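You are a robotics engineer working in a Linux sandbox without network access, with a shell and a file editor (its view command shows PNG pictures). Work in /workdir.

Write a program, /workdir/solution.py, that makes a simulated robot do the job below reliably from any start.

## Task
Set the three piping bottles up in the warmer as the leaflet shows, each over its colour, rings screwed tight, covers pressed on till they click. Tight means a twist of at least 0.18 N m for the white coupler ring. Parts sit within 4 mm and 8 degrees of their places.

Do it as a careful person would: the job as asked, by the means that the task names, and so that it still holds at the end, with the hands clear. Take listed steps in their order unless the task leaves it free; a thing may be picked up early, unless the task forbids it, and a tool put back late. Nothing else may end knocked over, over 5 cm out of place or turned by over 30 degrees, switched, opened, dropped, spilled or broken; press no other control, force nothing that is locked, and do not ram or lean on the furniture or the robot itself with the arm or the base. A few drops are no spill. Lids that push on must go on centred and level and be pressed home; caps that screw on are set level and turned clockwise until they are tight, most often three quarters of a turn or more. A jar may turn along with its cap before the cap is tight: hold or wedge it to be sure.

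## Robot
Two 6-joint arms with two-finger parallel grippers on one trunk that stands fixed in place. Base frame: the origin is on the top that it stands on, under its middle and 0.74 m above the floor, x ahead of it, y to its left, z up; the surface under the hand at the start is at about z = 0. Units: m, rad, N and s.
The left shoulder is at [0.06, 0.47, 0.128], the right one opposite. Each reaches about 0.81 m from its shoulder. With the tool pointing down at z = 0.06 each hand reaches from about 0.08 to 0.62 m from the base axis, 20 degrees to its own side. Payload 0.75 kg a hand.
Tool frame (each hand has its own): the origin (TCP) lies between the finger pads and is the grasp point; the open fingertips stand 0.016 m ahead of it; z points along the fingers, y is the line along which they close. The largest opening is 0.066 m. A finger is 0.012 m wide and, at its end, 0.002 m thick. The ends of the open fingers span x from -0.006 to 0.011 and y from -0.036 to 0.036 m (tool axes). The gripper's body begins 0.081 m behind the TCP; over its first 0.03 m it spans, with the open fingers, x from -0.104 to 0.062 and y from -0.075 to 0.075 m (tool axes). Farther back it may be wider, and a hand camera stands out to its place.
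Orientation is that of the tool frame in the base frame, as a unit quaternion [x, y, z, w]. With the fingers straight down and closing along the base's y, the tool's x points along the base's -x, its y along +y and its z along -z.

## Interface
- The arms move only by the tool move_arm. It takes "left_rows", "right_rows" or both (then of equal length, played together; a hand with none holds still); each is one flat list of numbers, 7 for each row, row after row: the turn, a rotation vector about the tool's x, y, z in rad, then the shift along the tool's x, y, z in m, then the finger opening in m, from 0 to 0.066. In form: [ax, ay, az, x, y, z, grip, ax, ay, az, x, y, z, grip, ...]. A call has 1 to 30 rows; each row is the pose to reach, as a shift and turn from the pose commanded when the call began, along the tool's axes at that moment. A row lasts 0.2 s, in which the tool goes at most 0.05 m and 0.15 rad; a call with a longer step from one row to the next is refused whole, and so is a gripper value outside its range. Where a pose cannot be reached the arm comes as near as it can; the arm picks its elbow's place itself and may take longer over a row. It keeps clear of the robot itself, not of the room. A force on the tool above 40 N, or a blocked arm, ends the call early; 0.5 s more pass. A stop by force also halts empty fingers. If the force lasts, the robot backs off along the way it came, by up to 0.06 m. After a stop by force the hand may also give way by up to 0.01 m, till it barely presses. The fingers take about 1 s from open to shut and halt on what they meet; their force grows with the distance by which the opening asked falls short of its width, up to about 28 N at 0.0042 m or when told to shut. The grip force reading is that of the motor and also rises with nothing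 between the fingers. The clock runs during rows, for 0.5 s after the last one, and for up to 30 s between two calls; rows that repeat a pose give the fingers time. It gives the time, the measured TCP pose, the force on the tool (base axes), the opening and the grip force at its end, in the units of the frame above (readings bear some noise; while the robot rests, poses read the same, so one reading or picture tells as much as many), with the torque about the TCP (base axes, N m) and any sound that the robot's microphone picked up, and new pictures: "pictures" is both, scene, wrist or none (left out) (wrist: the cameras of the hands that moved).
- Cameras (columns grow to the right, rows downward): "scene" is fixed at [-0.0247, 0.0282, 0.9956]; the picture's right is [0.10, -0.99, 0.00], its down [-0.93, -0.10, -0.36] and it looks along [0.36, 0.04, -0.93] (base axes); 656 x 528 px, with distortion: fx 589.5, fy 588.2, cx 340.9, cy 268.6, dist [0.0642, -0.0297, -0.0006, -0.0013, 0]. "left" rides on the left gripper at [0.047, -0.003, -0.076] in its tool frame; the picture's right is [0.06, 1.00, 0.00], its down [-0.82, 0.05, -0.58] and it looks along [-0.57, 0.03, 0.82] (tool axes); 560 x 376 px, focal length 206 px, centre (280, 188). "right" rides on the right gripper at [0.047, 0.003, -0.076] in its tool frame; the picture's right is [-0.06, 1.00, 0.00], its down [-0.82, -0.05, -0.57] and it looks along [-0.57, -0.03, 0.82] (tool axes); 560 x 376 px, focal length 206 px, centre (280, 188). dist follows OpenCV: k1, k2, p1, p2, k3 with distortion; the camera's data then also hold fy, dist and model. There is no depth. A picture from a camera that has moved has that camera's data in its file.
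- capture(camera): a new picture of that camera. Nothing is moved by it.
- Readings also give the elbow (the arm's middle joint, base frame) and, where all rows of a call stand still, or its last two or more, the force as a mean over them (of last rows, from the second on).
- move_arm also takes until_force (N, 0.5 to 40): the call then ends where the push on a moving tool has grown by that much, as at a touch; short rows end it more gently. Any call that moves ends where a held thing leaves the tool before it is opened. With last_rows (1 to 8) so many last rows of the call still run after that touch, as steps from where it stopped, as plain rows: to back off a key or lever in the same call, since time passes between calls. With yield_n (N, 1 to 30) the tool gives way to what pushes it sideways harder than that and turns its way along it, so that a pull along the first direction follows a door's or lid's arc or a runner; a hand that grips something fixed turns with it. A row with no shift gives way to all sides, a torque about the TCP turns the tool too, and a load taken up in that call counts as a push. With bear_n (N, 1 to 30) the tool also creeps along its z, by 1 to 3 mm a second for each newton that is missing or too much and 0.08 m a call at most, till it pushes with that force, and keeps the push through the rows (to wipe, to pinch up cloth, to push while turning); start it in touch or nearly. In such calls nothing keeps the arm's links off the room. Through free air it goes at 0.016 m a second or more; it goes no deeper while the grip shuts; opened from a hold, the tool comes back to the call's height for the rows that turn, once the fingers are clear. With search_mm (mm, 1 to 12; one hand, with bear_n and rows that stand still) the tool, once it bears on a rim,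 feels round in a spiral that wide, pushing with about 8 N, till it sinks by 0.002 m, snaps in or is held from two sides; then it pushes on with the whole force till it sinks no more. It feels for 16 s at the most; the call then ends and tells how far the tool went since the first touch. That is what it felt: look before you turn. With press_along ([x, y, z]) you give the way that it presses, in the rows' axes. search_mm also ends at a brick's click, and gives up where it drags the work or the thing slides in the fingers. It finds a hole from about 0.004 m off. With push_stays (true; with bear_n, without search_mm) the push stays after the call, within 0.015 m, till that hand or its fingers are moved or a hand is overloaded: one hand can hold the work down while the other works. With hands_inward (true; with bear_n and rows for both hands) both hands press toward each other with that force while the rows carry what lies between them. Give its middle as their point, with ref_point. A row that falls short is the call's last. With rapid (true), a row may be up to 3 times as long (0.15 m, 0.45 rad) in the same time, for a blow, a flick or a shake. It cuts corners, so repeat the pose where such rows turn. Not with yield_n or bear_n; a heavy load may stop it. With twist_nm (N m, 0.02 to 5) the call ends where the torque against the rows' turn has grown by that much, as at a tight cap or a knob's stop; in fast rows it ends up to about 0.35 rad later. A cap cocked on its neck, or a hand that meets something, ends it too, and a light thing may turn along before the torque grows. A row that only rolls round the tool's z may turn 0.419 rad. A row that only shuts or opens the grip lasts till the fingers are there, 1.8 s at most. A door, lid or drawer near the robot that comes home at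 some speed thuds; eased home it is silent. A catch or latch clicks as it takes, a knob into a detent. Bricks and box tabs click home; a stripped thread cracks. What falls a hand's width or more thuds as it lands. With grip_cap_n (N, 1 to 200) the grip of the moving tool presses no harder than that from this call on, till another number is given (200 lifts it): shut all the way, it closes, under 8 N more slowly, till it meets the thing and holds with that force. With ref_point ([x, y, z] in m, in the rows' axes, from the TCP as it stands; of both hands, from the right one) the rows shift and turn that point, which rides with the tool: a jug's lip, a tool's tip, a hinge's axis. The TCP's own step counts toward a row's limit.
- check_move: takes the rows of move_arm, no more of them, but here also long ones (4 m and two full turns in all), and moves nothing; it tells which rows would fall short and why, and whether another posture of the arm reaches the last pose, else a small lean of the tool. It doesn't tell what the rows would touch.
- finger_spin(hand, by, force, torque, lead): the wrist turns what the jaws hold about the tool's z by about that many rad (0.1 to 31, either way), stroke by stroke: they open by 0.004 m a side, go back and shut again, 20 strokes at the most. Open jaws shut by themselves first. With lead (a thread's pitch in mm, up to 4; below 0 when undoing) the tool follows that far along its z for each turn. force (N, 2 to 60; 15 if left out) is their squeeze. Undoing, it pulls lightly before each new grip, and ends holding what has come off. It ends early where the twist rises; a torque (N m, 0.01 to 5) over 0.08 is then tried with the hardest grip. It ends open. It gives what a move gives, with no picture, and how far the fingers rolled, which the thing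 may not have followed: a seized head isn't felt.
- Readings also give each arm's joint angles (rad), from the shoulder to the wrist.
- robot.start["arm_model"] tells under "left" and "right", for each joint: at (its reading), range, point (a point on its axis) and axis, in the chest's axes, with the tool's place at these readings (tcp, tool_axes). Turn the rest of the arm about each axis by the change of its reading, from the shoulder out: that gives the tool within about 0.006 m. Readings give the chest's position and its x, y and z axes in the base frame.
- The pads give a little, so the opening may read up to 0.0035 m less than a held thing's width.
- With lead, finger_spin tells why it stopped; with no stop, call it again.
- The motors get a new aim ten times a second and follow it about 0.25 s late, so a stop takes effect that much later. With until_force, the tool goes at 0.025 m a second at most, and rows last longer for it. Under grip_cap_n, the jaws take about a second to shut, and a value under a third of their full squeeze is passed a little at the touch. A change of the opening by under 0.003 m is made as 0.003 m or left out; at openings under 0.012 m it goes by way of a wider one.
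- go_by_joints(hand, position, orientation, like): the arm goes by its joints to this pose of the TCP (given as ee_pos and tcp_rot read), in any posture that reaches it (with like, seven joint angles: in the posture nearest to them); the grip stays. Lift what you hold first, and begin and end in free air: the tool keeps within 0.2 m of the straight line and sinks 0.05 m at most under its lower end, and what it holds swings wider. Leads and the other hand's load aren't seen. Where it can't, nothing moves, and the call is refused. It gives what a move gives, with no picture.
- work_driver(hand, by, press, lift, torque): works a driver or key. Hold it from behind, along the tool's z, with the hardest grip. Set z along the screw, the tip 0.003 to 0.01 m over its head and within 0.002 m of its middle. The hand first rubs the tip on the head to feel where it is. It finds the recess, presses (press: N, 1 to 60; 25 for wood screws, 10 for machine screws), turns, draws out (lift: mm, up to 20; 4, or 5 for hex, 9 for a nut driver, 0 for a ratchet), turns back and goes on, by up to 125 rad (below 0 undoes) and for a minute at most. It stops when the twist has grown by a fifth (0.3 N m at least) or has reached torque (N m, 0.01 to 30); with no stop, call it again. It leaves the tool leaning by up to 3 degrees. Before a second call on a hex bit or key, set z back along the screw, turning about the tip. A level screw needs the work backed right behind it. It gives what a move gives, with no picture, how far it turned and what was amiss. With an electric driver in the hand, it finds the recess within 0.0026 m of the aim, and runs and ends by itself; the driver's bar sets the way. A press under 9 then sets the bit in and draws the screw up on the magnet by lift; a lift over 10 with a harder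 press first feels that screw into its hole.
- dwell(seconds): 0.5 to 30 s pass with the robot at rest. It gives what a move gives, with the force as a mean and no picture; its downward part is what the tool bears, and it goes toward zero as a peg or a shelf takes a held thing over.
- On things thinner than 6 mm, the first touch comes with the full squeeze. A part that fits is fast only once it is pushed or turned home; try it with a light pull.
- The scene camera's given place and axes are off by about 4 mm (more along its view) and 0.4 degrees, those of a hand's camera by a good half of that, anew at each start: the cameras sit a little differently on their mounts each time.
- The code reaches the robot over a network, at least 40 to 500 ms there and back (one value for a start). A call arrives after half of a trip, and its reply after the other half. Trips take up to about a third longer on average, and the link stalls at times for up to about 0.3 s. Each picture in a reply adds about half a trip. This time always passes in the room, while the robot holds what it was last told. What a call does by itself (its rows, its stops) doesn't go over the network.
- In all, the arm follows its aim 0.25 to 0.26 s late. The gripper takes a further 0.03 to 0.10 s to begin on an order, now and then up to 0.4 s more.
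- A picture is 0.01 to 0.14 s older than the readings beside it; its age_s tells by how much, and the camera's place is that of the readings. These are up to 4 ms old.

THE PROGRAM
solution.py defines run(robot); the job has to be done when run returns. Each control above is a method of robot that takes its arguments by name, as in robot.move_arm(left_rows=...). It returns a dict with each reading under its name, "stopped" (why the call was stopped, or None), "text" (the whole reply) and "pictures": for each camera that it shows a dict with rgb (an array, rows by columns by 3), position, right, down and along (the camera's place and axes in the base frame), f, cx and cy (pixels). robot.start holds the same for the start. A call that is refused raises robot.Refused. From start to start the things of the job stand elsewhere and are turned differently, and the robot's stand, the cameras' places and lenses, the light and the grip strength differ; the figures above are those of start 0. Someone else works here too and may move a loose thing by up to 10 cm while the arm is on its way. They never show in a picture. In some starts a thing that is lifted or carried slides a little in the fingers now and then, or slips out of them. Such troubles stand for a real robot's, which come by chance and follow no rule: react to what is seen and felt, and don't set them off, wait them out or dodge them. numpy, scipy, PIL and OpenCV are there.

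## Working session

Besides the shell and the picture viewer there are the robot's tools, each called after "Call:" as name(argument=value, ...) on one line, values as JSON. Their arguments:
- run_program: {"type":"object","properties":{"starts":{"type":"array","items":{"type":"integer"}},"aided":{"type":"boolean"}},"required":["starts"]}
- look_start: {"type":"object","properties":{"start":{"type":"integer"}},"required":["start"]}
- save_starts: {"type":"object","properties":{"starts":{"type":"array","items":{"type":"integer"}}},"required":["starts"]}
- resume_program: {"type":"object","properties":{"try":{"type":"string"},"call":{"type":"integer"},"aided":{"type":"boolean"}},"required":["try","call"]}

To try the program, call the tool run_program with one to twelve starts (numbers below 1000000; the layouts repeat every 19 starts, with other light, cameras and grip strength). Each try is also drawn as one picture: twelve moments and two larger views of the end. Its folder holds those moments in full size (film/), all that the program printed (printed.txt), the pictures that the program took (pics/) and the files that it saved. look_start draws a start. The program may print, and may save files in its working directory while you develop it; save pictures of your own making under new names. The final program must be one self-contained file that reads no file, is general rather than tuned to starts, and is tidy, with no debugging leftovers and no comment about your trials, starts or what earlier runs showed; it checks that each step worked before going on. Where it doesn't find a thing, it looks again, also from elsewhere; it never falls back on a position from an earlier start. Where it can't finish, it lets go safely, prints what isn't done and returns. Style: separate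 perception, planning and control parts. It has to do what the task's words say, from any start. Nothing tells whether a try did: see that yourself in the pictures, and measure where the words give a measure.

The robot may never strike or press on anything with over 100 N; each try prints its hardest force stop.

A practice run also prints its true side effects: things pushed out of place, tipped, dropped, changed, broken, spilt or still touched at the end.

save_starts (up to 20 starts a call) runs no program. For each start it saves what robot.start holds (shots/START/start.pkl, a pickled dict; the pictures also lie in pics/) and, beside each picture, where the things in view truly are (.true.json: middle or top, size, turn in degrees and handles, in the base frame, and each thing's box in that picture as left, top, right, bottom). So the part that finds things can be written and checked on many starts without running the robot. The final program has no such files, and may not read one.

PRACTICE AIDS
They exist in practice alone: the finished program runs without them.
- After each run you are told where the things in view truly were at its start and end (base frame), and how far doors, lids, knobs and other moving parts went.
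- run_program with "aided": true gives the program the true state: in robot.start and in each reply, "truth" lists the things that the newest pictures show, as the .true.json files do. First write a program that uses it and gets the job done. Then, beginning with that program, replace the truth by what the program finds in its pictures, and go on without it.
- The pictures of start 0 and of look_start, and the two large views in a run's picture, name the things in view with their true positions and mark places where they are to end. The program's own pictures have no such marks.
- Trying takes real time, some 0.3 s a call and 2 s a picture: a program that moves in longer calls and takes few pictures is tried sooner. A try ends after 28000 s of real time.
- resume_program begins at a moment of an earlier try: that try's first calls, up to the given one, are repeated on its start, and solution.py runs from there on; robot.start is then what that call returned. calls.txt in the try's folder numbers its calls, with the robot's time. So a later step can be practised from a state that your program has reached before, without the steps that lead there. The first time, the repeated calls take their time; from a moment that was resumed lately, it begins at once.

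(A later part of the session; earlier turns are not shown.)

```bash
cd /workdir && ls && wc -l src/*.py && cat mk.sh && cat src/10_geometry.py src/20_shapes.py
```

```text
__pycache__
cal.pkl
dev.py
dig.py
e1.py
e2.py
e3.py
ed.py
ev.sh
exp
ff.pkl
gl.pkl
mk.sh
mont.py
moved.py
old
pics
plot.py
runs
sag.pkl
seg.sh
shots
solution.py
src
start0
t_1.py
t_2.py
t_3.py
t_a.py
t_b.py
t_b2.py
t_cal.py
t_cov.py
t_d0.py
t_d1.py
t_d2.py
t_dr.py
t_f.py
t_ff.py
t_ff2.py
t_ff3.py
t_fp.py
t_g.py
t_h.py
t_i.py
t_l.py
t_m.py
t_np.py
t_p.py
t_plan.py
t_r.py
t_s.py
t_s2.py
t_s3.py
t_sag.py
t_sag2.py
t_sc.py
t_sl.py
t_tau.py
t_u.py
t_v.py
t_w.py
t_wf.py
t_wf2.py
t_x.py
t_z.py
viz
wviews.pkl
   167 src/10_geometry.py
   354 src/20_shapes.py
   224 src/30_fitting.py
   137 src/40_calibration.py
    52 src/50_finding.py
   258 src/55_search.py
   153 src/58_workplace.py
   380 src/60_planning.py
   151 src/70_control.py
   398 src/80_skills.py
   213 src/90_job.py
  2487 total
#!/bin/bash
cd /workdir; cat src/*.py exp/dev0.py "$@" > solution.py; python3 -m py_compile solution.py
import contextlib
import copy
import functools
import itertools
from dataclasses import dataclass

import cv2
import numpy as np
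from scipy.spatial.transform import Rotation

# ----------------------------------------------------------------------------
# Geometry
# ----------------------------------------------------------------------------
X, Y, Z = np.eye(3)
TOOL_DOWN = np.diag([-1.0, 1.0, -1.0])


def unit(v):
    v = np.asarray(v, float)
    return v / np.maximum(np.linalg.norm(v, axis=-1, keepdims=True), 1e-12)


def length(v):
    return float(np.linalg.norm(v))


def wrap(angle, period=2 * np.pi):
    return (angle + period / 2) % period - period / 2


def rotation(vector):
    return cv2.Rodrigues(np.asarray(vector, float))[0]


def rotation_vector(matrix):
    return Rotation.from_matrix(matrix).as_rotvec()


def turn_between(a, b):
    """The least rotation that takes direction a to direction b."""
    axis = np.cross(a, b)
    return rotation(unit(axis) * np.arctan2(length(axis), np.dot(a, b)))


def heading(angle):
    return np.array([np.cos(angle), np.sin(angle), 0.0])


def tool_axes(yaw, pitch=0.0, roll=0.0):
    """Fingers down, the camera facing `yaw`; pitch leans them forward, roll to the left."""
    return rotation(Z * yaw) @ rotation(X * roll) @ rotation(-Y * pitch) @ TOOL_DOWN


@dataclass(frozen=True)
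class Pose:
    R: np.ndarray
    p: np.ndarray

    def __matmul__(self, other):
        return Pose(self.R @ other.R, self.R @ other.p + self.p)

    def __call__(self, points):
        return np.asarray(points, float) @ self.R.T + self.p

    @property
    def inverse(self):
        return Pose(self.R.T, -self.R.T @ self.p)

    @property
    def yaw(self):
        return float(np.arctan2(self.R[1, 0], self.R[0, 0]))

    def shifted(self, offset):
        return Pose(self.R, self.p + offset)

    def turned(self, vector, about=None):
        turn = rotation(vector)
        about = self.p if about is None else about
        return Pose(turn @ self.R, about + turn @ (self.p - about))

    def toward(self, other, share):
        turn = rotation_vector(other.R @ self.R.T)
        return Pose(rotation(turn * share) @ self.R, self.p + (other.p - self.p) * share)

    def gap_to(self, other):
        return length(other.p - self.p), length(rotation_vector(other.R @ self.R.T))


UNMOVED = Pose(np.eye(3), np.zeros(3))


def upright(x, y, z=0.0, yaw=0.0):
    return Pose(rotation(Z * yaw), np.array([x, y, z], float))


def resting(shape, place, yaw, tilt):
    """The pose of a shape that rests with its middle over a place, its axis tilted toward `yaw`."""
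    axes = rotation(Z * yaw) @ rotation(Y * tilt)
    return Pose(axes, place - heading(yaw) * np.sin(tilt) * shape.height / 2 - Z * (shape.hull @ axes[2]).min())


def plumb(pose):
    """Whether a pose's axis is about vertical, either way up."""
    return abs(pose.R[2, 2]) > 0.7


class Arm:
    """Kinematics of one arm. Its angles count about +z and +y of the arm stretched upward."""

    JOINTS = [0, 1, 3, 4, 5, 6]

    def __init__(self, start, side):
        model = start["arm_model"][side]
        at, points, axes, limits = (np.array(model[key], float)[self.JOINTS]
                                    for key in ("at", "point", "axis", "range"))
        mirror = np.sign(axes[0, 2])
        self.signs = np.array([mirror, 1, 1, mirror, 1, mirror])
        self.limits = np.sort(limits * self.signs[:, None], axis=1)
        self.shoulder = points[1] + start["chest position"]
        upper = points[2] - points[1]
        self.upper = length(upper)
        self.crank = np.arccos(upper[2] / self.upper) * np.sign(
            upper @ heading(at[0] * mirror)) - at[1]
        self.fore = length(points[4] - points[2])
        self.hand = length(model["tcp"] - points[4])

    def angles(self, reading):
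        return np.array(reading, float)[self.JOINTS] * self.signs

    def links(self, q):
        """Elbow, wrist and the tool's pose."""
        out, slope = heading(q[0]), q[1] + q[2]
        elbow = self.shoulder + self.upper * (
            out * np.sin(q[1] + self.crank) + Z * np.cos(q[1] + self.crank))
        wrist = elbow + self.fore * (out * np.sin(slope) + Z * np.cos(slope))
        axes = (rotation(Z * q[0]) @ rotation(Y * slope) @ rotation(Z * q[3])
                @ rotation(Y * q[4]) @ rotation(Z * q[5]))
        return elbow, wrist, Pose(axes, wrist + self.hand * axes[:, 2])

    def pose(self, q):
        return self.links(q)[2]

    def twists(self, q, point):
        """How a point that rides with the tool shifts and turns for each joint, a column each."""
        elbow, wrist, tool = self.links(q)
        across, fore = heading(q[0] + np.pi / 2), unit(wrist - elbow)
        axes = np.array([Z, across, across, fore, rotation(fore * q[3]) @ across, tool.R[:, 2]])
        pivots = np.array([self.shoulder, self.shoulder, elbow, wrist, wrist, wrist])
        return np.hstack([np.cross(axes, point - pivots), axes]).T

    def solve(self, pose, spare=0.004):
        """The angles for a tool pose, elbow up and wrist bent down; None if out of reach."""
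        v = pose.p - self.hand * pose.R[:, 2] - self.shoulder
        span = length(v)
        if not 0.17 < span < self.upper + self.fore - spare:
            return None
        swing = np.arctan2(v[1], v[0])
        bend = np.arccos((span ** 2 - self.upper ** 2 - self.fore ** 2)
                         / (2 * self.upper * self.fore))
        lean = np.arccos(v[2] / span) - np.arctan2(
            self.fore * np.sin(bend), self.upper + self.fore * np.cos(bend))
        rest = rotation(-Y * (lean + bend)) @ rotation(-Z * swing) @ pose.R
        q = np.array([swing, lean - self.crank, bend + self.crank,
                      np.arctan2(rest[1, 2], rest[0, 2]), np.arccos(np.clip(rest[2, 2], -1, 1)),
                      np.arctan2(rest[2, 1], -rest[2, 0])])
        inside = (q > self.limits[:, 0] + 0.03) & (q < self.limits[:, 1] - 0.03)
        return q if inside.all() and q[4] > 0.15 else None


# ----------------------------------------------------------------------------
# Shapes of the things and of the fingers
# ----------------------------------------------------------------------------
# What a colour does across an edge, going outward: lightness, blueness, greenness.
ANY = (0.0, 0.0, 0.0)
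OFF_DARK = (1.0, 0.0, 0.0)
OFF_LIGHT = (-1.0, 0.0, 0.0)
OFF_WHITE = (-0.7, -0.7, 0.0)
OFF_STEEL = (0.0, -1.0, 0.0)
OFF_BLACK = (0.85, -0.5, 0.0)


def edge(points, tangents, outward, change):
    """Outline samples, one to a row: point, tangent, outward direction, colour change."""
    points = np.atleast_2d(points)
    return np.hstack([np.broadcast_to(np.asarray(part, float), points.shape)
                      for part in (points, tangents, outward, change)])


def straight_edge(a, b, outward, change, spacing, trim=0.0):
    a, b = np.asarray(a, float), np.asarray(b, float)
    span = length(b - a)
    count = max(2, int((span - 2 * trim) / spacing))
    shares = (trim + (np.arange(count) + 0.5) / count * (span - 2 * trim)) / span
    return edge(a + shares[:, None] * (b - a), unit(b - a), outward, change)


def circle(centre, radius, change, spacing):
    turn = np.linspace(0, 2 * np.pi, max(12, int(2 * np.pi * radius / spacing)), endpoint=False)
    out = np.c_[np.cos(turn), np.sin(turn), 0 * turn]
    return edge(centre + out * radius, np.cross(Z, out), out, change)


def box_distance(points, centre, half):
    over = np.abs(points - centre) - half
    return np.linalg.norm(np.maximum(over, 0), axis=-1) + np.minimum(over.max(-1), 0)


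def box_corners(centre, half):
    return np.array(list(itertools.product((-1, 1), repeat=3))) * half + centre


def box_outline(eye, centre, half, rounding, change, spacing, creases=False):
    """The silhouette of a box with rounded edges, with the creases of its top if asked."""
    centre, core = np.asarray(centre, float), np.asarray(half) - rounding
    axes, parts = np.eye(3), []
    for along, (i, j) in enumerate(((1, 2), (0, 2), (0, 1))):
        for si, sj in itertools.product((-1, 1), repeat=2):
            corner = centre + si * core[i] * axes[i] + sj * core[j] * axes[j]
            sight = eye - corner
            facing = int(si * sight[i] > rounding) + int(sj * sight[j] > rounding)
            if facing == 0 or (facing == 2 and not (creases and along != 2)):
                continue
            side = unit(np.cross(axes[along], sight))
            side *= np.sign(side @ (si * axes[i] + sj * axes[j])) or 1
            middle, reach = corner + rounding * side, core[along] * axes[along]
            parts.append(straight_edge(middle - reach, middle + reach, side,
                                       change if facing == 1 else ANY, spacing, spacing / 2))
    return parts


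@dataclass(frozen=True)
class Turned:
    """A body of revolution about z, given by (radius, height) pairs from its foot up."""
    profile: tuple
    rims: tuple
    flanks: tuple
    bore: tuple = (0.0, 0.0, 0.0)
    spacing: float = 0.0015

    @property
    def height(self):
        return self.profile[-1][1]

    @property
    def radius(self):
        return max(r for r, _ in self.profile)

    def hull(self):
        ring = np.exp(2j * np.pi * np.arange(16) / 16)
        return np.array([(r * c.real, r * c.imag, z) for r, z in self.profile for c in ring])

    def distance(self, points):
        r, z = np.hypot(points[..., 0], points[..., 1]), points[..., 2]
        radii, heights = np.array(self.profile).T
        side = r - np.interp(z, heights, radii)
        end = np.maximum(heights[0] - z, z - heights[-1])
        return np.hypot(np.maximum(side, 0), np.maximum(end, 0)) + np.minimum(np.maximum(side, end), 0)

    def hides(self, points):
        radius, low, high = self.bore
        hollow = ((np.hypot(points[..., 0], points[..., 1]) < radius + 2e-4)
                  & (points[..., 2] > low) & (points[..., 2] < high))
        return (self.distance(points) < -2e-4) & ~hollow

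    def outline(self, eye):
        parts = [circle(Z * z, r, change, self.spacing) for r, z, change in self.rims]
        for (r0, z0), (r1, z1), change in self.flanks:
            grazing = (r0 + (r1 - r0) / (z1 - z0) * (eye[2] - z0)) / np.hypot(eye[0], eye[1])
            if abs(grazing) < 0.95:
                for sign in (-1, 1):
                    out = heading(np.arctan2(eye[1], eye[0]) + sign * np.arccos(grazing))
                    parts.append(straight_edge(out * r0 + Z * z0, out * r1 + Z * z1, out,
                                               change, self.spacing))
        return np.vstack(parts)


RING = Turned(profile=((0.0185, 0.0), (0.0185, 0.016)),
              rims=((0.0185, 0.016, OFF_LIGHT), (0.0098, 0.016, OFF_DARK),
                    (0.0185, 0.0, OFF_WHITE), (0.0135, 0.0, OFF_DARK)),
              flanks=(((0.0185, 0.0), (0.0185, 0.016), OFF_WHITE),),
              bore=(0.0098, -1.0, 1.0))
TIP = Turned(profile=((0.009, 0.0), (0.009, 0.006), (0.0127, 0.006), (0.0127, 0.0075),
                      (0.0093, 0.0075), (0.0093, 0.018), (0.0067, 0.018), (0.0024, 0.041)),
             rims=((0.0127, 0.0075, OFF_STEEL), (0.0093, 0.018, OFF_STEEL), (0.0024, 0.041, OFF_STEEL),
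                   (0.009, 0.001, ANY)),
             flanks=(((0.0067, 0.018), (0.0024, 0.041), ANY), ((0.0093, 0.0075), (0.0093, 0.018), ANY),
                     ((0.009, 0.001), (0.009, 0.006), ANY)),
             spacing=0.001)
COVER = Turned(profile=((0.0098, 0.0), (0.0098, 0.022), (0.0078, 0.026)),
               rims=((0.0098, 0.0, OFF_BLACK), (0.0078, 0.026, OFF_BLACK)),
               flanks=(((0.0098, 0.0), (0.0098, 0.022), OFF_BLACK),
                       ((0.0098, 0.022), (0.0078, 0.026), OFF_BLACK)),
               spacing=0.001)
NECK = Turned(profile=((0.0129, 0.073), (0.0129, 0.092)),
              rims=((0.0129, 0.092, OFF_WHITE), (0.0098, 0.092, OFF_DARK),
                    (0.0129, 0.073, ANY), (0.0098, 0.073, ANY)),
              flanks=(((0.0129, 0.075), (0.0129, 0.092), ANY),),
              bore=(0.0098, 0.0, 1.0))


class BottleShape:
    """A square bottle with rounded edges and a round neck."""
    centre, half, rounding = np.array([0, 0, 0.0365]), np.array([0.02, 0.02, 0.0365]), 0.005
    height, radius = NECK.height, 0.026
    hull = np.vstack([box_corners(centre, half - (0.003, 0.003, 0)), box_corners(centre, half - (0.003, 0, 0.003)),
                      box_corners(centre, half - (0, 0.003, 0.003)), NECK.hull])

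    def distance(self, points):
        body = box_distance(points, self.centre, self.half - self.rounding) - self.rounding
        return np.minimum(body, NECK.distance(points))

    def hides(self, points):
        body = box_distance(points, self.centre, self.half - self.rounding) - self.rounding
        return (body < -3e-4) | NECK.hides(points)

    def outline(self, eye):
        return np.vstack(box_outline(eye, self.centre, self.half, self.rounding, ANY, 0.002)
                         + [NECK.outline(eye)])


class WarmerShape:
    """A box with three square sockets along x; the colour labels are on its -y side."""
    centre, half = np.array([0, 0, 0.023]), np.array([0.12, 0.042, 0.023])
    height, radius = 0.046, 0.127
    pitch, socket, floor = 0.075, 0.021, 0.014
    hull = box_corners(centre, half)

    def distance(self, points):
        return box_distance(points, self.centre, self.half)

    def hides(self, points):
        across = np.abs(points[..., 0] - self.pitch * np.round(points[..., 0] / self.pitch).clip(-1, 1))
        hollow = (np.maximum(across, np.abs(points[..., 1])) < self.socket + 3e-4) & (
            points[..., 2] > self.floor - 3e-4)
        return (self.distance(points) < -3e-4) & ~hollow

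    def outline(self, eye):
        parts = box_outline(eye, self.centre, self.half, 0.0, OFF_BLACK, 0.004, creases=True)
        for slot, out in itertools.product((-1, 0, 1), (X, Y, -X, -Y)):
            middle = X * slot * self.pitch + Z * self.height + out * self.socket
            reach = np.cross(Z, out) * self.socket
            parts.append(straight_edge(middle - reach, middle + reach, out, ANY, 0.003, 0.002))
        return np.vstack(parts)


class BlockShape:
    """The wooden nozzle block, with three holes along x."""
    centre, half = np.array([0, 0, 0.007]), np.array([0.075, 0.022, 0.007])
    height, radius, pitch = 0.014, 0.078, 0.05
    hull = box_corners(centre, half)

    def distance(self, points):
        return box_distance(points, self.centre, self.half)

    def hides(self, points):
        return self.distance(points) < -3e-4

    def outline(self, eye):
        holes = [circle(X * k * self.pitch + Z * self.height, 0.009, OFF_DARK, 0.002) for k in (-1, 0, 1)]
        return np.vstack(box_outline(eye, self.centre, self.half, 0.0, ANY, 0.004) + holes)


class LeafletShape:
    """A card that leans back on its stand; its printed side looks along -y."""
    width, depth, height, radius, lean = 0.42, 0.193, 0.265, 0.235, 0.5
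    hull = np.array([(x, y, z) for x in (-0.21, 0.21) for y, z in ((-0.0965, 0), (0.0965, 0), (0.048, 0.265))])

    def distance(self, points):
        face = points[..., 2] * np.sin(self.lean) - (points[..., 1] + self.depth / 2) * np.cos(self.lean)
        return np.maximum(face, box_distance(points, Z * self.height / 2,
                                             np.array([self.width, self.depth, self.height]) / 2))

    def hides(self, points):
        return self.distance(points) < -3e-4

    def outline(self, eye):
        left_foot, _, left_top, right_foot, _, right_top = self.hull
        return np.vstack([straight_edge(a, b, out, OFF_WHITE, 0.006) for a, b, out in (
            (left_foot, right_foot, -Z), (left_foot, left_top, -X), (right_foot, right_top, X))])


BOTTLE, WARMER, BLOCK, LEAFLET = BottleShape(), WarmerShape(), BlockShape(), LeafletShape()
CAMERA_POST = Turned(profile=((0.055, 0.0), (0.055, 0.03), (0.025, 0.035), (0.025, 0.7)), rims=(), flanks=())
CORNER_WARE = Turned(profile=((0.15, 0.0), (0.15, 0.14)), rims=(), flanks=())
ARM_FOOT = Turned(profile=((0.11, 0.0), (0.11, 0.025), (0.065, 0.03), (0.065, 0.17)), rims=(), flanks=())


class Fingers:
    """The fingers in the tool frame. The corners are those of the +y finger with the jaws shut."""
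    TIP_NEAR, TIP_FAR = (0.0083, 0.0, 0.016), (-0.002, 0.0, 0.016)
    BACK_END, BACK_ROOT = (0.0083, 0.0017, 0.016), (0.0175, 0.0236, -0.033)
    FAR_ROOT = (-0.025, 0.006, -0.051)
    BLADE = (TIP_NEAR, TIP_FAR, BACK_END, BACK_ROOT, FAR_ROOT, (0.0185, 0.0057, -0.0376),
             (-0.0206, 0.007, -0.059), (0.018, 0.007, -0.058))
    KNUCKLE = ((0.027, 0.0058, -0.044), (0.027, 0.027, -0.044), (0.026, 0.027, -0.055),
               (0.018, 0.035, -0.06), (0.018, 0.035, -0.075), (-0.015, 0.007, -0.075),
               (-0.0206, 0.007, -0.059), (0.0185, 0.0057, -0.0376), (0.018, 0.027, -0.038))

    def __init__(self, gap):
        self.gap = gap

    def corners(self, corners, side):
        return (np.array(corners) + Y * self.gap / 2) * (1, side, 1)

    def hulls(self):
        return [self.corners(part, side) for part in (self.BLADE, self.KNUCKLE) for side in (-1, 1)]

    def skin(self):
        """Points all over both fingers."""
        z = np.r_[0.016:-0.02:-0.005, -0.026:-0.08:-0.01]
        stations = (-0.075, -0.05, -0.033, 0.016)
        x_low, x_high, y_low, y_high = (np.interp(z, stations, values) for values in (
            (-0.02, -0.025, -0.019, -0.004), (0.027, 0.027, 0.018, 0.009),
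            (0.007, 0.006, 0.005, 0.0), (0.035, 0.028, 0.024, 0.002)))
        x_middle = (x_low + x_high) / 2
        points = np.vstack([np.c_[x, y, z] for x in (x_low, x_middle, x_high) for y in (y_low, y_high)])
        return np.vstack([self.corners(points, side) for side in (-1, 1)])

    def hides(self, points):
        return np.zeros(points.shape[:-1], bool)

    def outline(self, eye):
        parts = []
        for side in (-1, 1):
            near, far, end, root, far_root = self.corners(
                (self.TIP_NEAR, self.TIP_FAR, self.BACK_END, self.BACK_ROOT, self.FAR_ROOT), side)
            parts += [straight_edge(near, far, -side * Y, OFF_DARK, 0.0006, 0.001),
                      straight_edge(end, end + 0.85 * (root - end), X, OFF_DARK, 0.0015, 0.002),
                      straight_edge(far, far + 0.9 * (far_root - far), -X, OFF_DARK, 0.002, 0.002)]
        return np.vstack(parts)


@functools.cache
def finger_skin(gap):
    return Fingers(gap).skin()


def gripper_body():
    """Points over the gripper's body and the camera brackets, in the tool frame."""
    x, y = np.linspace(-0.104, 0.062, 9), np.linspace(-0.075, 0.075, 8)
    face = np.array(list(itertools.product(x, y)))
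    rim = face[np.isin(face[:, 0], x[[0, -1]]) | np.isin(face[:, 1], y[[0, -1]])]
    return np.vstack([np.c_[layer, np.full(len(layer), z)]
                      for layer, z in ((face, -0.081), (rim, -0.111), (rim * 0.85, -0.145))])


GRIPPER_BODY = gripper_body()


class Assembly:
    """Some placed shapes as one. Parts meet many backgrounds there, so any edge of theirs will do."""

    def __init__(self, members, frame):
        self.members = [(shape, frame.inverse @ pose) for shape, pose in members]

    def hides(self, points):
        return np.any([shape.hides(pose.inverse(points)) for shape, pose in self.members], axis=0)

    def outline(self, eye):
        parts = []
        for shape, pose in self.members:
            point, tangent, outward, change = np.hsplit(shape.outline(pose.inverse(eye)), 4)
            parts.append(edge(pose(point), tangent @ pose.R.T, outward @ pose.R.T,
                              change if shape is WARMER else ANY))
        return np.vstack(parts)


def plain(shape):
    return Assembly([(shape, UNMOVED)], UNMOVED)


LOOSE, DOUBTFUL, SET, FAST = "loose", "not seated", "not fastened", "fast"
# The tilts from the vertical, in degrees, at which a part can come to rest; the usual one is the first.
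RESTS = {"bottle": (0, 90), "tip": (0, 106.5), "ring": (0, 90, 180), "cover": (90, 0, 180)}


@dataclass(eq=False)
class Thing:
    kind: str
    shape: object
    pose: Pose
    colour: str = ""
    state: str = LOOSE
    doubts: int = 0

    @property
    def centre(self):
        return self.pose(Z * self.shape.height / 2)

    @property
    def base(self):
        """The point under its middle on the top that bears it: the table's, the block's or the warmer's."""
        lowest = self.pose(self.shape.hull)[:, 2].min()
        return np.r_[self.centre[:2], min((0.0, BLOCK.height, WARMER.height), key=lambda z: abs(z - lowest))]

    @property
    def usual(self):
        """Whether it rests on the table as its kind mostly does."""
        tilt = np.radians(RESTS.get(self.kind, (0,))[0])
        return abs(self.pose.R[2, 2] - np.cos(tilt)) < 0.5 and self.base[2] == 0

    @property
    def contour(self):
        """The shape to fit to it: the colour changes at its edges hold for its usual rest alone."""
        return self.shape if self.usual else plain(self.shape)

    @property
    def name(self):
        return f"{self.colour} {self.kind}".strip()


def distance_to(points, things):
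    """Each point's distance from the nearest of some things; exact only where it is small."""
    least = np.full(points.shape[:-1], 0.1)
    low, high = points.reshape(-1, 3).min(0), points.reshape(-1, 3).max(0)
    for thing in things:
        hull = thing.pose(thing.shape.hull)
        if (hull.min(0) < high + 0.06).all() and (hull.max(0) > low - 0.06).all():
            least = np.minimum(least, thing.shape.distance(thing.pose.inverse(points)))
    return least
```

```bash
cd /workdir && cat src/30_fitting.py src/40_calibration.py
```

```text
# ----------------------------------------------------------------------------
# Perception: pictures, and fitting a shape's outline to their edges
# ----------------------------------------------------------------------------
COLOUR_AXES = np.array([[1 / 3, 1 / 3, 1 / 3], [-1, 0, 1], [-0.5, 1, -0.5]])


def tones(rgb):
    """Lightness, blueness and greenness on a log scale; shade changes the first alone."""
    return np.log(np.maximum(rgb, 0) + 10) @ COLOUR_AXES.T


class Picture:
    """A picture with its camera; a hand's picture also keeps the arm's readings."""

    def __init__(self, data, side=None, reading=None, gap=None):
        self.side, self.reading, self.gap = side, reading, gap
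        self.rgb = np.asarray(data["rgb"], np.uint8)
        self.smooth = cv2.GaussianBlur(self.rgb.astype(np.float32), (0, 0), 0.6)
        axes = np.array([data["right"], data["down"], data["along"]], float).T
        self.pose = Pose(Rotation.from_matrix(axes).as_matrix(), np.array(data["position"], float))
        self.focal = np.array([data["f"], data.get("fy", data["f"])], float)
        self.middle = np.array([data["cx"], data["cy"]], float) - 0.5
        self.lens = np.array(data.get("dist", np.zeros(5)), float)
        self.hidden = np.zeros(self.rgb.shape[:2], np.uint8)

    def scale(self, points):
        """Pixels to the metre at some points."""
        return self.focal[0] / np.linalg.norm(points - self.pose.p, axis=-1)

    def unmasked(self):
        twin = copy.copy(self)
        twin.hidden = np.zeros_like(self.hidden)
        return twin

    def distort(self, xy):
        if not self.lens.any():
            return xy
        k1, k2, p1, p2, k3 = self.lens
        x, y = xy[..., 0], xy[..., 1]
        rr = np.minimum(x * x + y * y, 1.2)
        radial = 1 + rr * (k1 + rr * (k2 + rr * k3))
        return np.stack([x * radial + 2 * p1 * x * y + p2 * (rr + 2 * x * x),
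                         y * radial + p1 * (rr + 2 * y * y) + 2 * p2 * x * y], -1)

    def project(self, points):
        local = self.pose.inverse(points)
        return self.distort(local[..., :2] / np.maximum(local[..., 2:], 0.004)) * self.focal + self.middle

    def ray(self, pixels):
        seen = (np.asarray(pixels, float) - self.middle) / self.focal
        xy = seen
        for _ in range(5):
            xy = xy + seen - self.distort(xy)
        return np.concatenate([xy, np.ones_like(xy[..., :1])], -1) @ self.pose.R.T

    def at_height(self, pixels, z):
        ray = self.ray(pixels)
        return self.pose.p + ray * (z - self.pose.p[2]) / np.minimum(ray[..., 2:], -1e-3)

    def silhouette(self, points, grow=0):
        """The mask of the convex hull of some points, as far as it is in front of the camera."""
        mask, depth = np.zeros_like(self.hidden), self.pose.inverse(points)[:, 2] - 0.01
        front, back = points[depth > 0], points[depth <= 0]
        if len(front):
            shares = depth[depth > 0, None] / (depth[depth > 0, None] - depth[depth <= 0])
            cuts = front[:, None] + shares[..., None] * (back - front[:, None])
            pixels = self.project(np.vstack([front, cuts.reshape(-1, 3)]))
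            corners = cv2.convexHull((pixels * 8).round().astype(np.int32))
            cv2.fillConvexPoly(mask, corners, 1, shift=3)
            if grow:
                cv2.polylines(mask, [corners], True, 1, 2 * grow + 1, shift=3)
        return mask

    def shows(self, pixels, border=3):
        rows, columns = self.hidden.shape
        u, v = pixels[..., 0].round().astype(int), pixels[..., 1].round().astype(int)
        inside = (u >= border) & (u < columns - border) & (v >= border) & (v < rows - border)
        return inside & (self.hidden[v.clip(0, rows - 1), u.clip(0, columns - 1)] == 0)

    def sample(self, pixels, image=None):
        pixels = np.asarray(pixels, np.float32).reshape(-1, pixels.shape[-2], 2) if pixels.ndim != 3 \
            else pixels.astype(np.float32)
        return cv2.remap(self.smooth if image is None else image, pixels[..., 0], pixels[..., 1],
                         cv2.INTER_LINEAR, borderMode=cv2.BORDER_REPLICATE)

    def against_wood(self):
        """The picture's three tones less those of the wooden top around each pixel."""
        shade = tones(self.smooth).astype(np.float32)
        small = cv2.resize(shade, None, fx=0.25, fy=0.25, interpolation=cv2.INTER_AREA)
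        pixels = np.indices(small.shape[:2])[::-1].transpose(1, 2, 0) * 4 + 1.5
        ground, shown = self.at_height(pixels, 0), self.shows(pixels, 0)
        top = shown & (np.abs(ground[..., 0] - 0.32) < 0.3) & (np.abs(ground[..., 1]) < 0.55)
        samples = small[top if top.sum() > 50 else shown]
        wood = np.median(samples[samples[:, 1] <= np.median(samples[:, 1])], axis=0)
        for spread, tolerance in ((20, 0.22), (6, 0.15)):
            alike = np.exp(-0.5 * (((small - wood)[..., 1:] / (tolerance, 0.06)) ** 2).sum(-1)) * shown
            wood = ((cv2.GaussianBlur(small * alike[..., None], (0, 0), spread) + 0.02 * wood)
                    / (cv2.GaussianBlur(alike, (0, 0), spread)[..., None] + 0.02))
        shade -= cv2.resize(wood.astype(np.float32), shade.shape[1::-1])
        return shade.transpose(2, 0, 1).astype(np.float16)


@dataclass
class Outline:
    """The samples of a shape's outline that a picture should show."""
    points: np.ndarray
    pixels: np.ndarray
    normals: np.ndarray
    changes: np.ndarray


def visible_outline(picture, shape, pose, others=()):
    samples = shape.outline(pose.inverse(picture.pose.p))
    points = pose(samples[:, :3])
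    pixels = picture.project(points)
    keep = np.zeros(len(points), bool)
    keep[np.unique((pixels / 1.4).round() @ (1, 1e4), return_index=True)[1]] = True
    keep &= picture.shows(pixels) & (picture.pose.inverse(points)[:, 2] > 0.01)
    samples, points, pixels = samples[keep], points[keep], pixels[keep]
    steps = np.r_[0.001, np.arange(0.002, 0.02, 0.002), np.arange(0.02, 0.17, 0.005)]
    sight = points[:, None] + unit(picture.pose.p - points)[:, None] * steps[:, None]
    keep = np.ones(len(points), bool)
    for body, place in [(shape, pose), *others]:
        keep &= ~body.hides(place.inverse(sight)).any(1)
    samples, points, pixels = samples[keep], points[keep], pixels[keep]
    tangents = unit(picture.project(points + 1e-4 * samples[:, 3:6] @ pose.R.T) - pixels)
    normals = tangents[:, ::-1] * (1, -1)
    outward = picture.project(points + 1e-4 * samples[:, 6:9] @ pose.R.T) - pixels
    normals *= np.where((normals * outward).sum(1) < 0, -1, 1)[:, None]
    return Outline(samples[:, :3], pixels, normals, samples[:, 9:])


def edge_evidence(step, changes):
    """How well colour steps (samples by places by 3) agree with the expected changes: 0 to 1."""
    known = changes.any(1)[:, None]
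    size = np.where(known, np.maximum((step * changes[:, None]).sum(-1), 0), np.linalg.norm(step, axis=-1))
    return size ** 2 / (size ** 2 + 0.14 ** 2)


def edges_near(picture, outline, reach):
    """The edges along each sample's normal: their offsets in pixels, and their evidence."""
    offsets = np.arange(-reach - 1.5, reach + 1.6, 0.5)
    line = outline.pixels[:, None] + offsets[:, None] * outline.normals[:, None]
    beside = (outline.normals[:, ::-1] * (1, -1))[:, None]
    colours = sum(picture.sample(line + k * beside) for k in (-1, 0, 1)) / 3
    slope = np.linalg.norm(colours[:, 2:] - colours[:, :-2], axis=-1)
    before, peak, after = slope[:, 1:-3], slope[:, 2:-2], slope[:, 3:-1]
    crest = (peak > before) & (peak >= after)
    fine = 0.25 * (before - after) / np.minimum(before - 2 * peak + after, -1e-6)
    shade = tones(colours)
    evidence = edge_evidence(shade[:, 6:] - shade[:, :-6], outline.changes)
    return offsets[3:-3] + fine * crest, evidence * crest * picture.shows(line[:, 3:-3], 1)


@dataclass
class Fit:
    pose: Pose
    score: float
    count: int
    information: np.ndarray = None


def fit_shape(picture, shape, guess, slack, reach=6.0, others=(), pivot=None, axes=None, start=None):
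    """Moves a shape till its outline lies on the picture's edges.

    slack: how far the guess may be off, as three shifts along and three turns about `axes`,
    the turns taken about `pivot`. The score is the share of the outline that found its edge.
    """
    axes = np.eye(3) if axes is None else axes
    pivot = guess.p if pivot is None else pivot
    slack = np.maximum(np.asarray(slack, float), 1e-6)
    pose, fit = start or guess, Fit(guess, 0.0, 0)
    for band in [reach / 2 ** k for k in range(6) if reach / 2 ** k > 2] + [2.0, 2.0]:
        outline = visible_outline(picture, shape, pose, others)
        if len(outline.points) < 8:
            return Fit(guess, 0.0, 0)
        offsets, evidence = edges_near(picture, outline, np.ceil(band * 1.3))
        for width in (band / 2, band / 2, band / 3, band / 4):
            points = pose(outline.points)
            pixels = picture.project(points)
            here = ((pixels - outline.pixels) * outline.normals).sum(1)
            weights = evidence * np.exp(-0.5 * ((offsets - here[:, None]) / width) ** 2)
            mass = weights.sum(1)
            miss = (weights * offsets).sum(1) / (mass + 1e-9) - here
            trust = mass / (mass + 0.25) / width ** 2 / 3
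            centre = (pose @ guess.inverse)(pivot)
            gradient = np.stack([((picture.project(points + 1e-4 * axis) - pixels) * outline.normals).sum(1)
                                 for axis in np.eye(3)], 1) / 1e-4
            jacobian = np.hstack([gradient @ axes, np.cross(points - centre, gradient) @ axes])
            moved = np.r_[(centre - pivot) @ axes, rotation_vector(pose.R @ guess.R.T) @ axes]
            information = jacobian.T @ (jacobian * trust[:, None])
            step = np.linalg.solve(information + np.diag(slack ** -2),
                                   jacobian.T @ (trust * miss) - moved / slack ** 2)
            pose = pose.turned(axes @ step[3:], centre).shifted(axes @ step[:3])
        near = np.abs(offsets - here[:, None]) < 1.2
        fit = Fit(pose, float((evidence * near).max(1).mean()), len(points), information)
    return fit


def best_shift(picture, shape, pose, radius, others=()):
    """The picture shift, up to `radius` pixels, that best lays an outline on edges, and its score."""
    outline = visible_outline(picture, shape, pose, others)
    if len(outline.points) < 8:
        return np.zeros(2), 0.0
    chosen = slice(None, None, max(1, len(outline.points) // 90))
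    pixels, normals, changes = outline.pixels[chosen], outline.normals[chosen], outline.changes[chosen]
    stride = max(1.5, radius / 14)
    steps = np.arange(-radius, radius + 0.1, stride)
    shifts = np.array(list(itertools.product(steps, steps)))
    shifts = shifts[np.linalg.norm(shifts, axis=1) <= radius]
    image = tones(cv2.GaussianBlur(picture.rgb.astype(np.float32), (0, 0), stride / 2)).astype(np.float32)
    places = pixels[:, None] + shifts
    across = normals[:, None] * stride
    beside = across[..., ::-1] * (1, -1)
    step = picture.sample(places + across, image) - picture.sample(places - across, image)
    drift = picture.sample(places + beside, image) - picture.sample(places - beside, image)
    straight = np.clip(1 - np.linalg.norm(drift, axis=-1) / (np.linalg.norm(step, axis=-1) + 1e-6), 0, 1)
    shown = picture.shows(places)
    scores = np.where(shown, edge_evidence(step / 2, changes) * straight, 0.15).mean(0)
    best = np.argmax(scores * (1 - 0.15 * (shifts ** 2).sum(1) / radius ** 2))
    return shifts[best], float(scores[best])


# ----------------------------------------------------------------------------
# Perception: calibrating the arms and their cameras on the fingers and the warmer
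# ----------------------------------------------------------------------------
SIDES = ("left", "right")


def read_pose(reply, side):
    return Pose(Rotation.from_quat(reply[side + "_tcp_rot"]).as_matrix(),
                np.array(reply[side + "_ee_pos"], float))


def free_twists(axes, pivot, point):
    """How a point shifts and turns for shifts along, and turns about, three axes through a pivot."""
    return np.block([[axes, np.cross(axes.T, point - pivot).T], [np.zeros((3, 3)), axes]])


@dataclass
class Sighting:
    """Where a hand's picture shows the fingers or the warmer, in the camera's frame."""
    side: str
    reading: np.ndarray
    of_fingers: bool
    seen: Pose
    weight: np.ndarray


class Calibration:
    """Each arm's joint offsets and camera mount, and the warmer's place, by robust least squares."""

    OFFSET_SPREAD = (0.015, 0.008, 0.008, 0.04, 0.03, 0.03)
    MOUNT_SPREAD = (0.0025, 0.0025, 0.0025, 0.005, 0.005, 0.005)
    SPREAD = np.array((OFFSET_SPREAD + MOUNT_SPREAD) * 2 + (1.0, 1.0, 3.0))
    NOISE = np.diag(np.array([0.0005] * 3 + [0.002] * 3) ** 2)
    OFFSETS = {"left": slice(0, 6), "right": slice(12, 18)}
    MOUNTS = {"left": slice(6, 12), "right": slice(18, 24)}
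    PLACE = slice(24, 27)

    def __init__(self, start):
        self.arms = {side: Arm(start, side) for side in SIDES}
        self.given = {side: read_pose(start, side).inverse @ Picture(start["pictures"][side]).pose
                      for side in SIDES}
        self.scene = Picture(start["pictures"]["scene"]).pose
        self.state = np.zeros(27)
        self.information = np.diag(self.SPREAD ** -2)
        self.sightings = []

    def offsets(self, side):
        return self.state[self.OFFSETS[side]]

    def mount(self, side):
        """The camera's pose in the tool frame."""
        change = self.state[self.MOUNTS[side]]
        return self.given[side].turned(change[3:]).shifted(change[:3])

    def tool(self, picture):
        return self.arms[picture.side].pose(picture.reading + self.offsets(picture.side))

    def place(self, picture):
        """Gives a picture its camera's pose."""
        picture.pose = self.tool(picture) @ self.mount(picture.side) if picture.side else self.scene
        return picture

    @property
    def warmer(self):
        x, y, yaw = self.state[self.PLACE]
        return upright(x, y, 0, yaw)

    @warmer.setter
    def warmer(self, pose):
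        self.state[self.PLACE] = *pose.p[:2], pose.yaw

    def jacobian(self, side, q, of_fingers=False):
        """How the miss between a sighting and what is expected shrinks with each unknown."""
        tool = self.arms[side].pose(q)
        point = tool.p if of_fingers else self.warmer.p
        jacobian = np.zeros((6, 27))
        jacobian[:, self.MOUNTS[side]] = -free_twists(tool.R, tool(self.mount(side).p), point)
        if not of_fingers:
            jacobian[:, self.OFFSETS[side]] = -self.arms[side].twists(q, point)
            jacobian[[0, 1, 5], self.PLACE] = np.eye(3)
        return jacobian

    def note(self, picture, of_fingers, fit):
        weight = np.linalg.solve(np.eye(6) + fit.information @ self.NOISE, fit.information)
        seen = picture.pose.inverse @ fit.pose
        self.sightings.append(Sighting(picture.side, picture.reading, of_fingers, seen, weight))

    def solve(self):
        for tolerance in (1e4, 1e3, 100, 30, 12, 12, 12):
            self.information = np.diag(self.SPREAD ** -2)
            pull = -self.information @ self.state
            for sighting in self.sightings:
                side = sighting.side
                q = sighting.reading + self.offsets(side)
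                tool = self.arms[side].pose(q)
                seen = tool @ self.mount(side) @ sighting.seen
                expected = tool if sighting.of_fingers else self.warmer
                miss = np.r_[seen.p - expected.p, rotation_vector(seen.R @ expected.R.T)]
                weight = sighting.weight / (1 + miss @ sighting.weight @ miss / tolerance)
                jacobian = self.jacobian(side, q, sighting.of_fingers)
                self.information = self.information + jacobian.T @ weight @ jacobian
                pull += jacobian.T @ weight @ miss
                sighting.miss = miss, miss @ sighting.weight @ miss  #dev
            self.state = self.state + np.linalg.solve(self.information, pull)

    def see_fingers(self, picture):
        tool, camera = self.tool(picture), picture.pose.p
        fit = fit_shape(picture.unmasked(), Fingers(picture.gap), tool, [0.003] * 3 + [0.006] * 3,
                        reach=10, pivot=camera)
        if fit.score > 0.6:
            shift = free_twists(np.eye(3), tool.p, camera)
            fit.information = shift.T @ fit.information @ shift
            self.note(picture, True, fit)

    def see_warmer(self, picture, things, radius):
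        """Looks for the warmer within `radius` pixels of where it is expected."""
        guess = self.warmer
        others = occluders(picture, Thing("warmer", WARMER, guess), things)
        pixel = picture.project(guess(WARMER.centre))
        shift = best_shift(picture, WARMER, guess, radius, others)[0]
        aim = turn_between(unit(picture.ray(pixel)), unit(picture.ray(pixel + shift)))
        fit = fit_shape(picture, WARMER, guess.turned(rotation_vector(aim), picture.pose.p),
                        [0.01] * 3 + [0.06] * 3, reach=8 if radius > 10 else 4, others=others)
        if fit.score > 0.6 and fit.count > 50:
            self.note(picture, False, fit)

    def align_scene(self, picture, things):
        """Shifts the scene camera so that it sees the warmer where the hands do."""
        warmer = Thing("warmer", WARMER, self.warmer)
        fit = measure(picture, warmer, things, 0.03)
        if fit.score > 0.6:
            self.scene = self.scene.shifted(warmer.centre - fit.pose(WARMER.centre))

    def count(self, side):
        return sum(sighting.side == side and not sighting.of_fingers for sighting in self.sightings)
```

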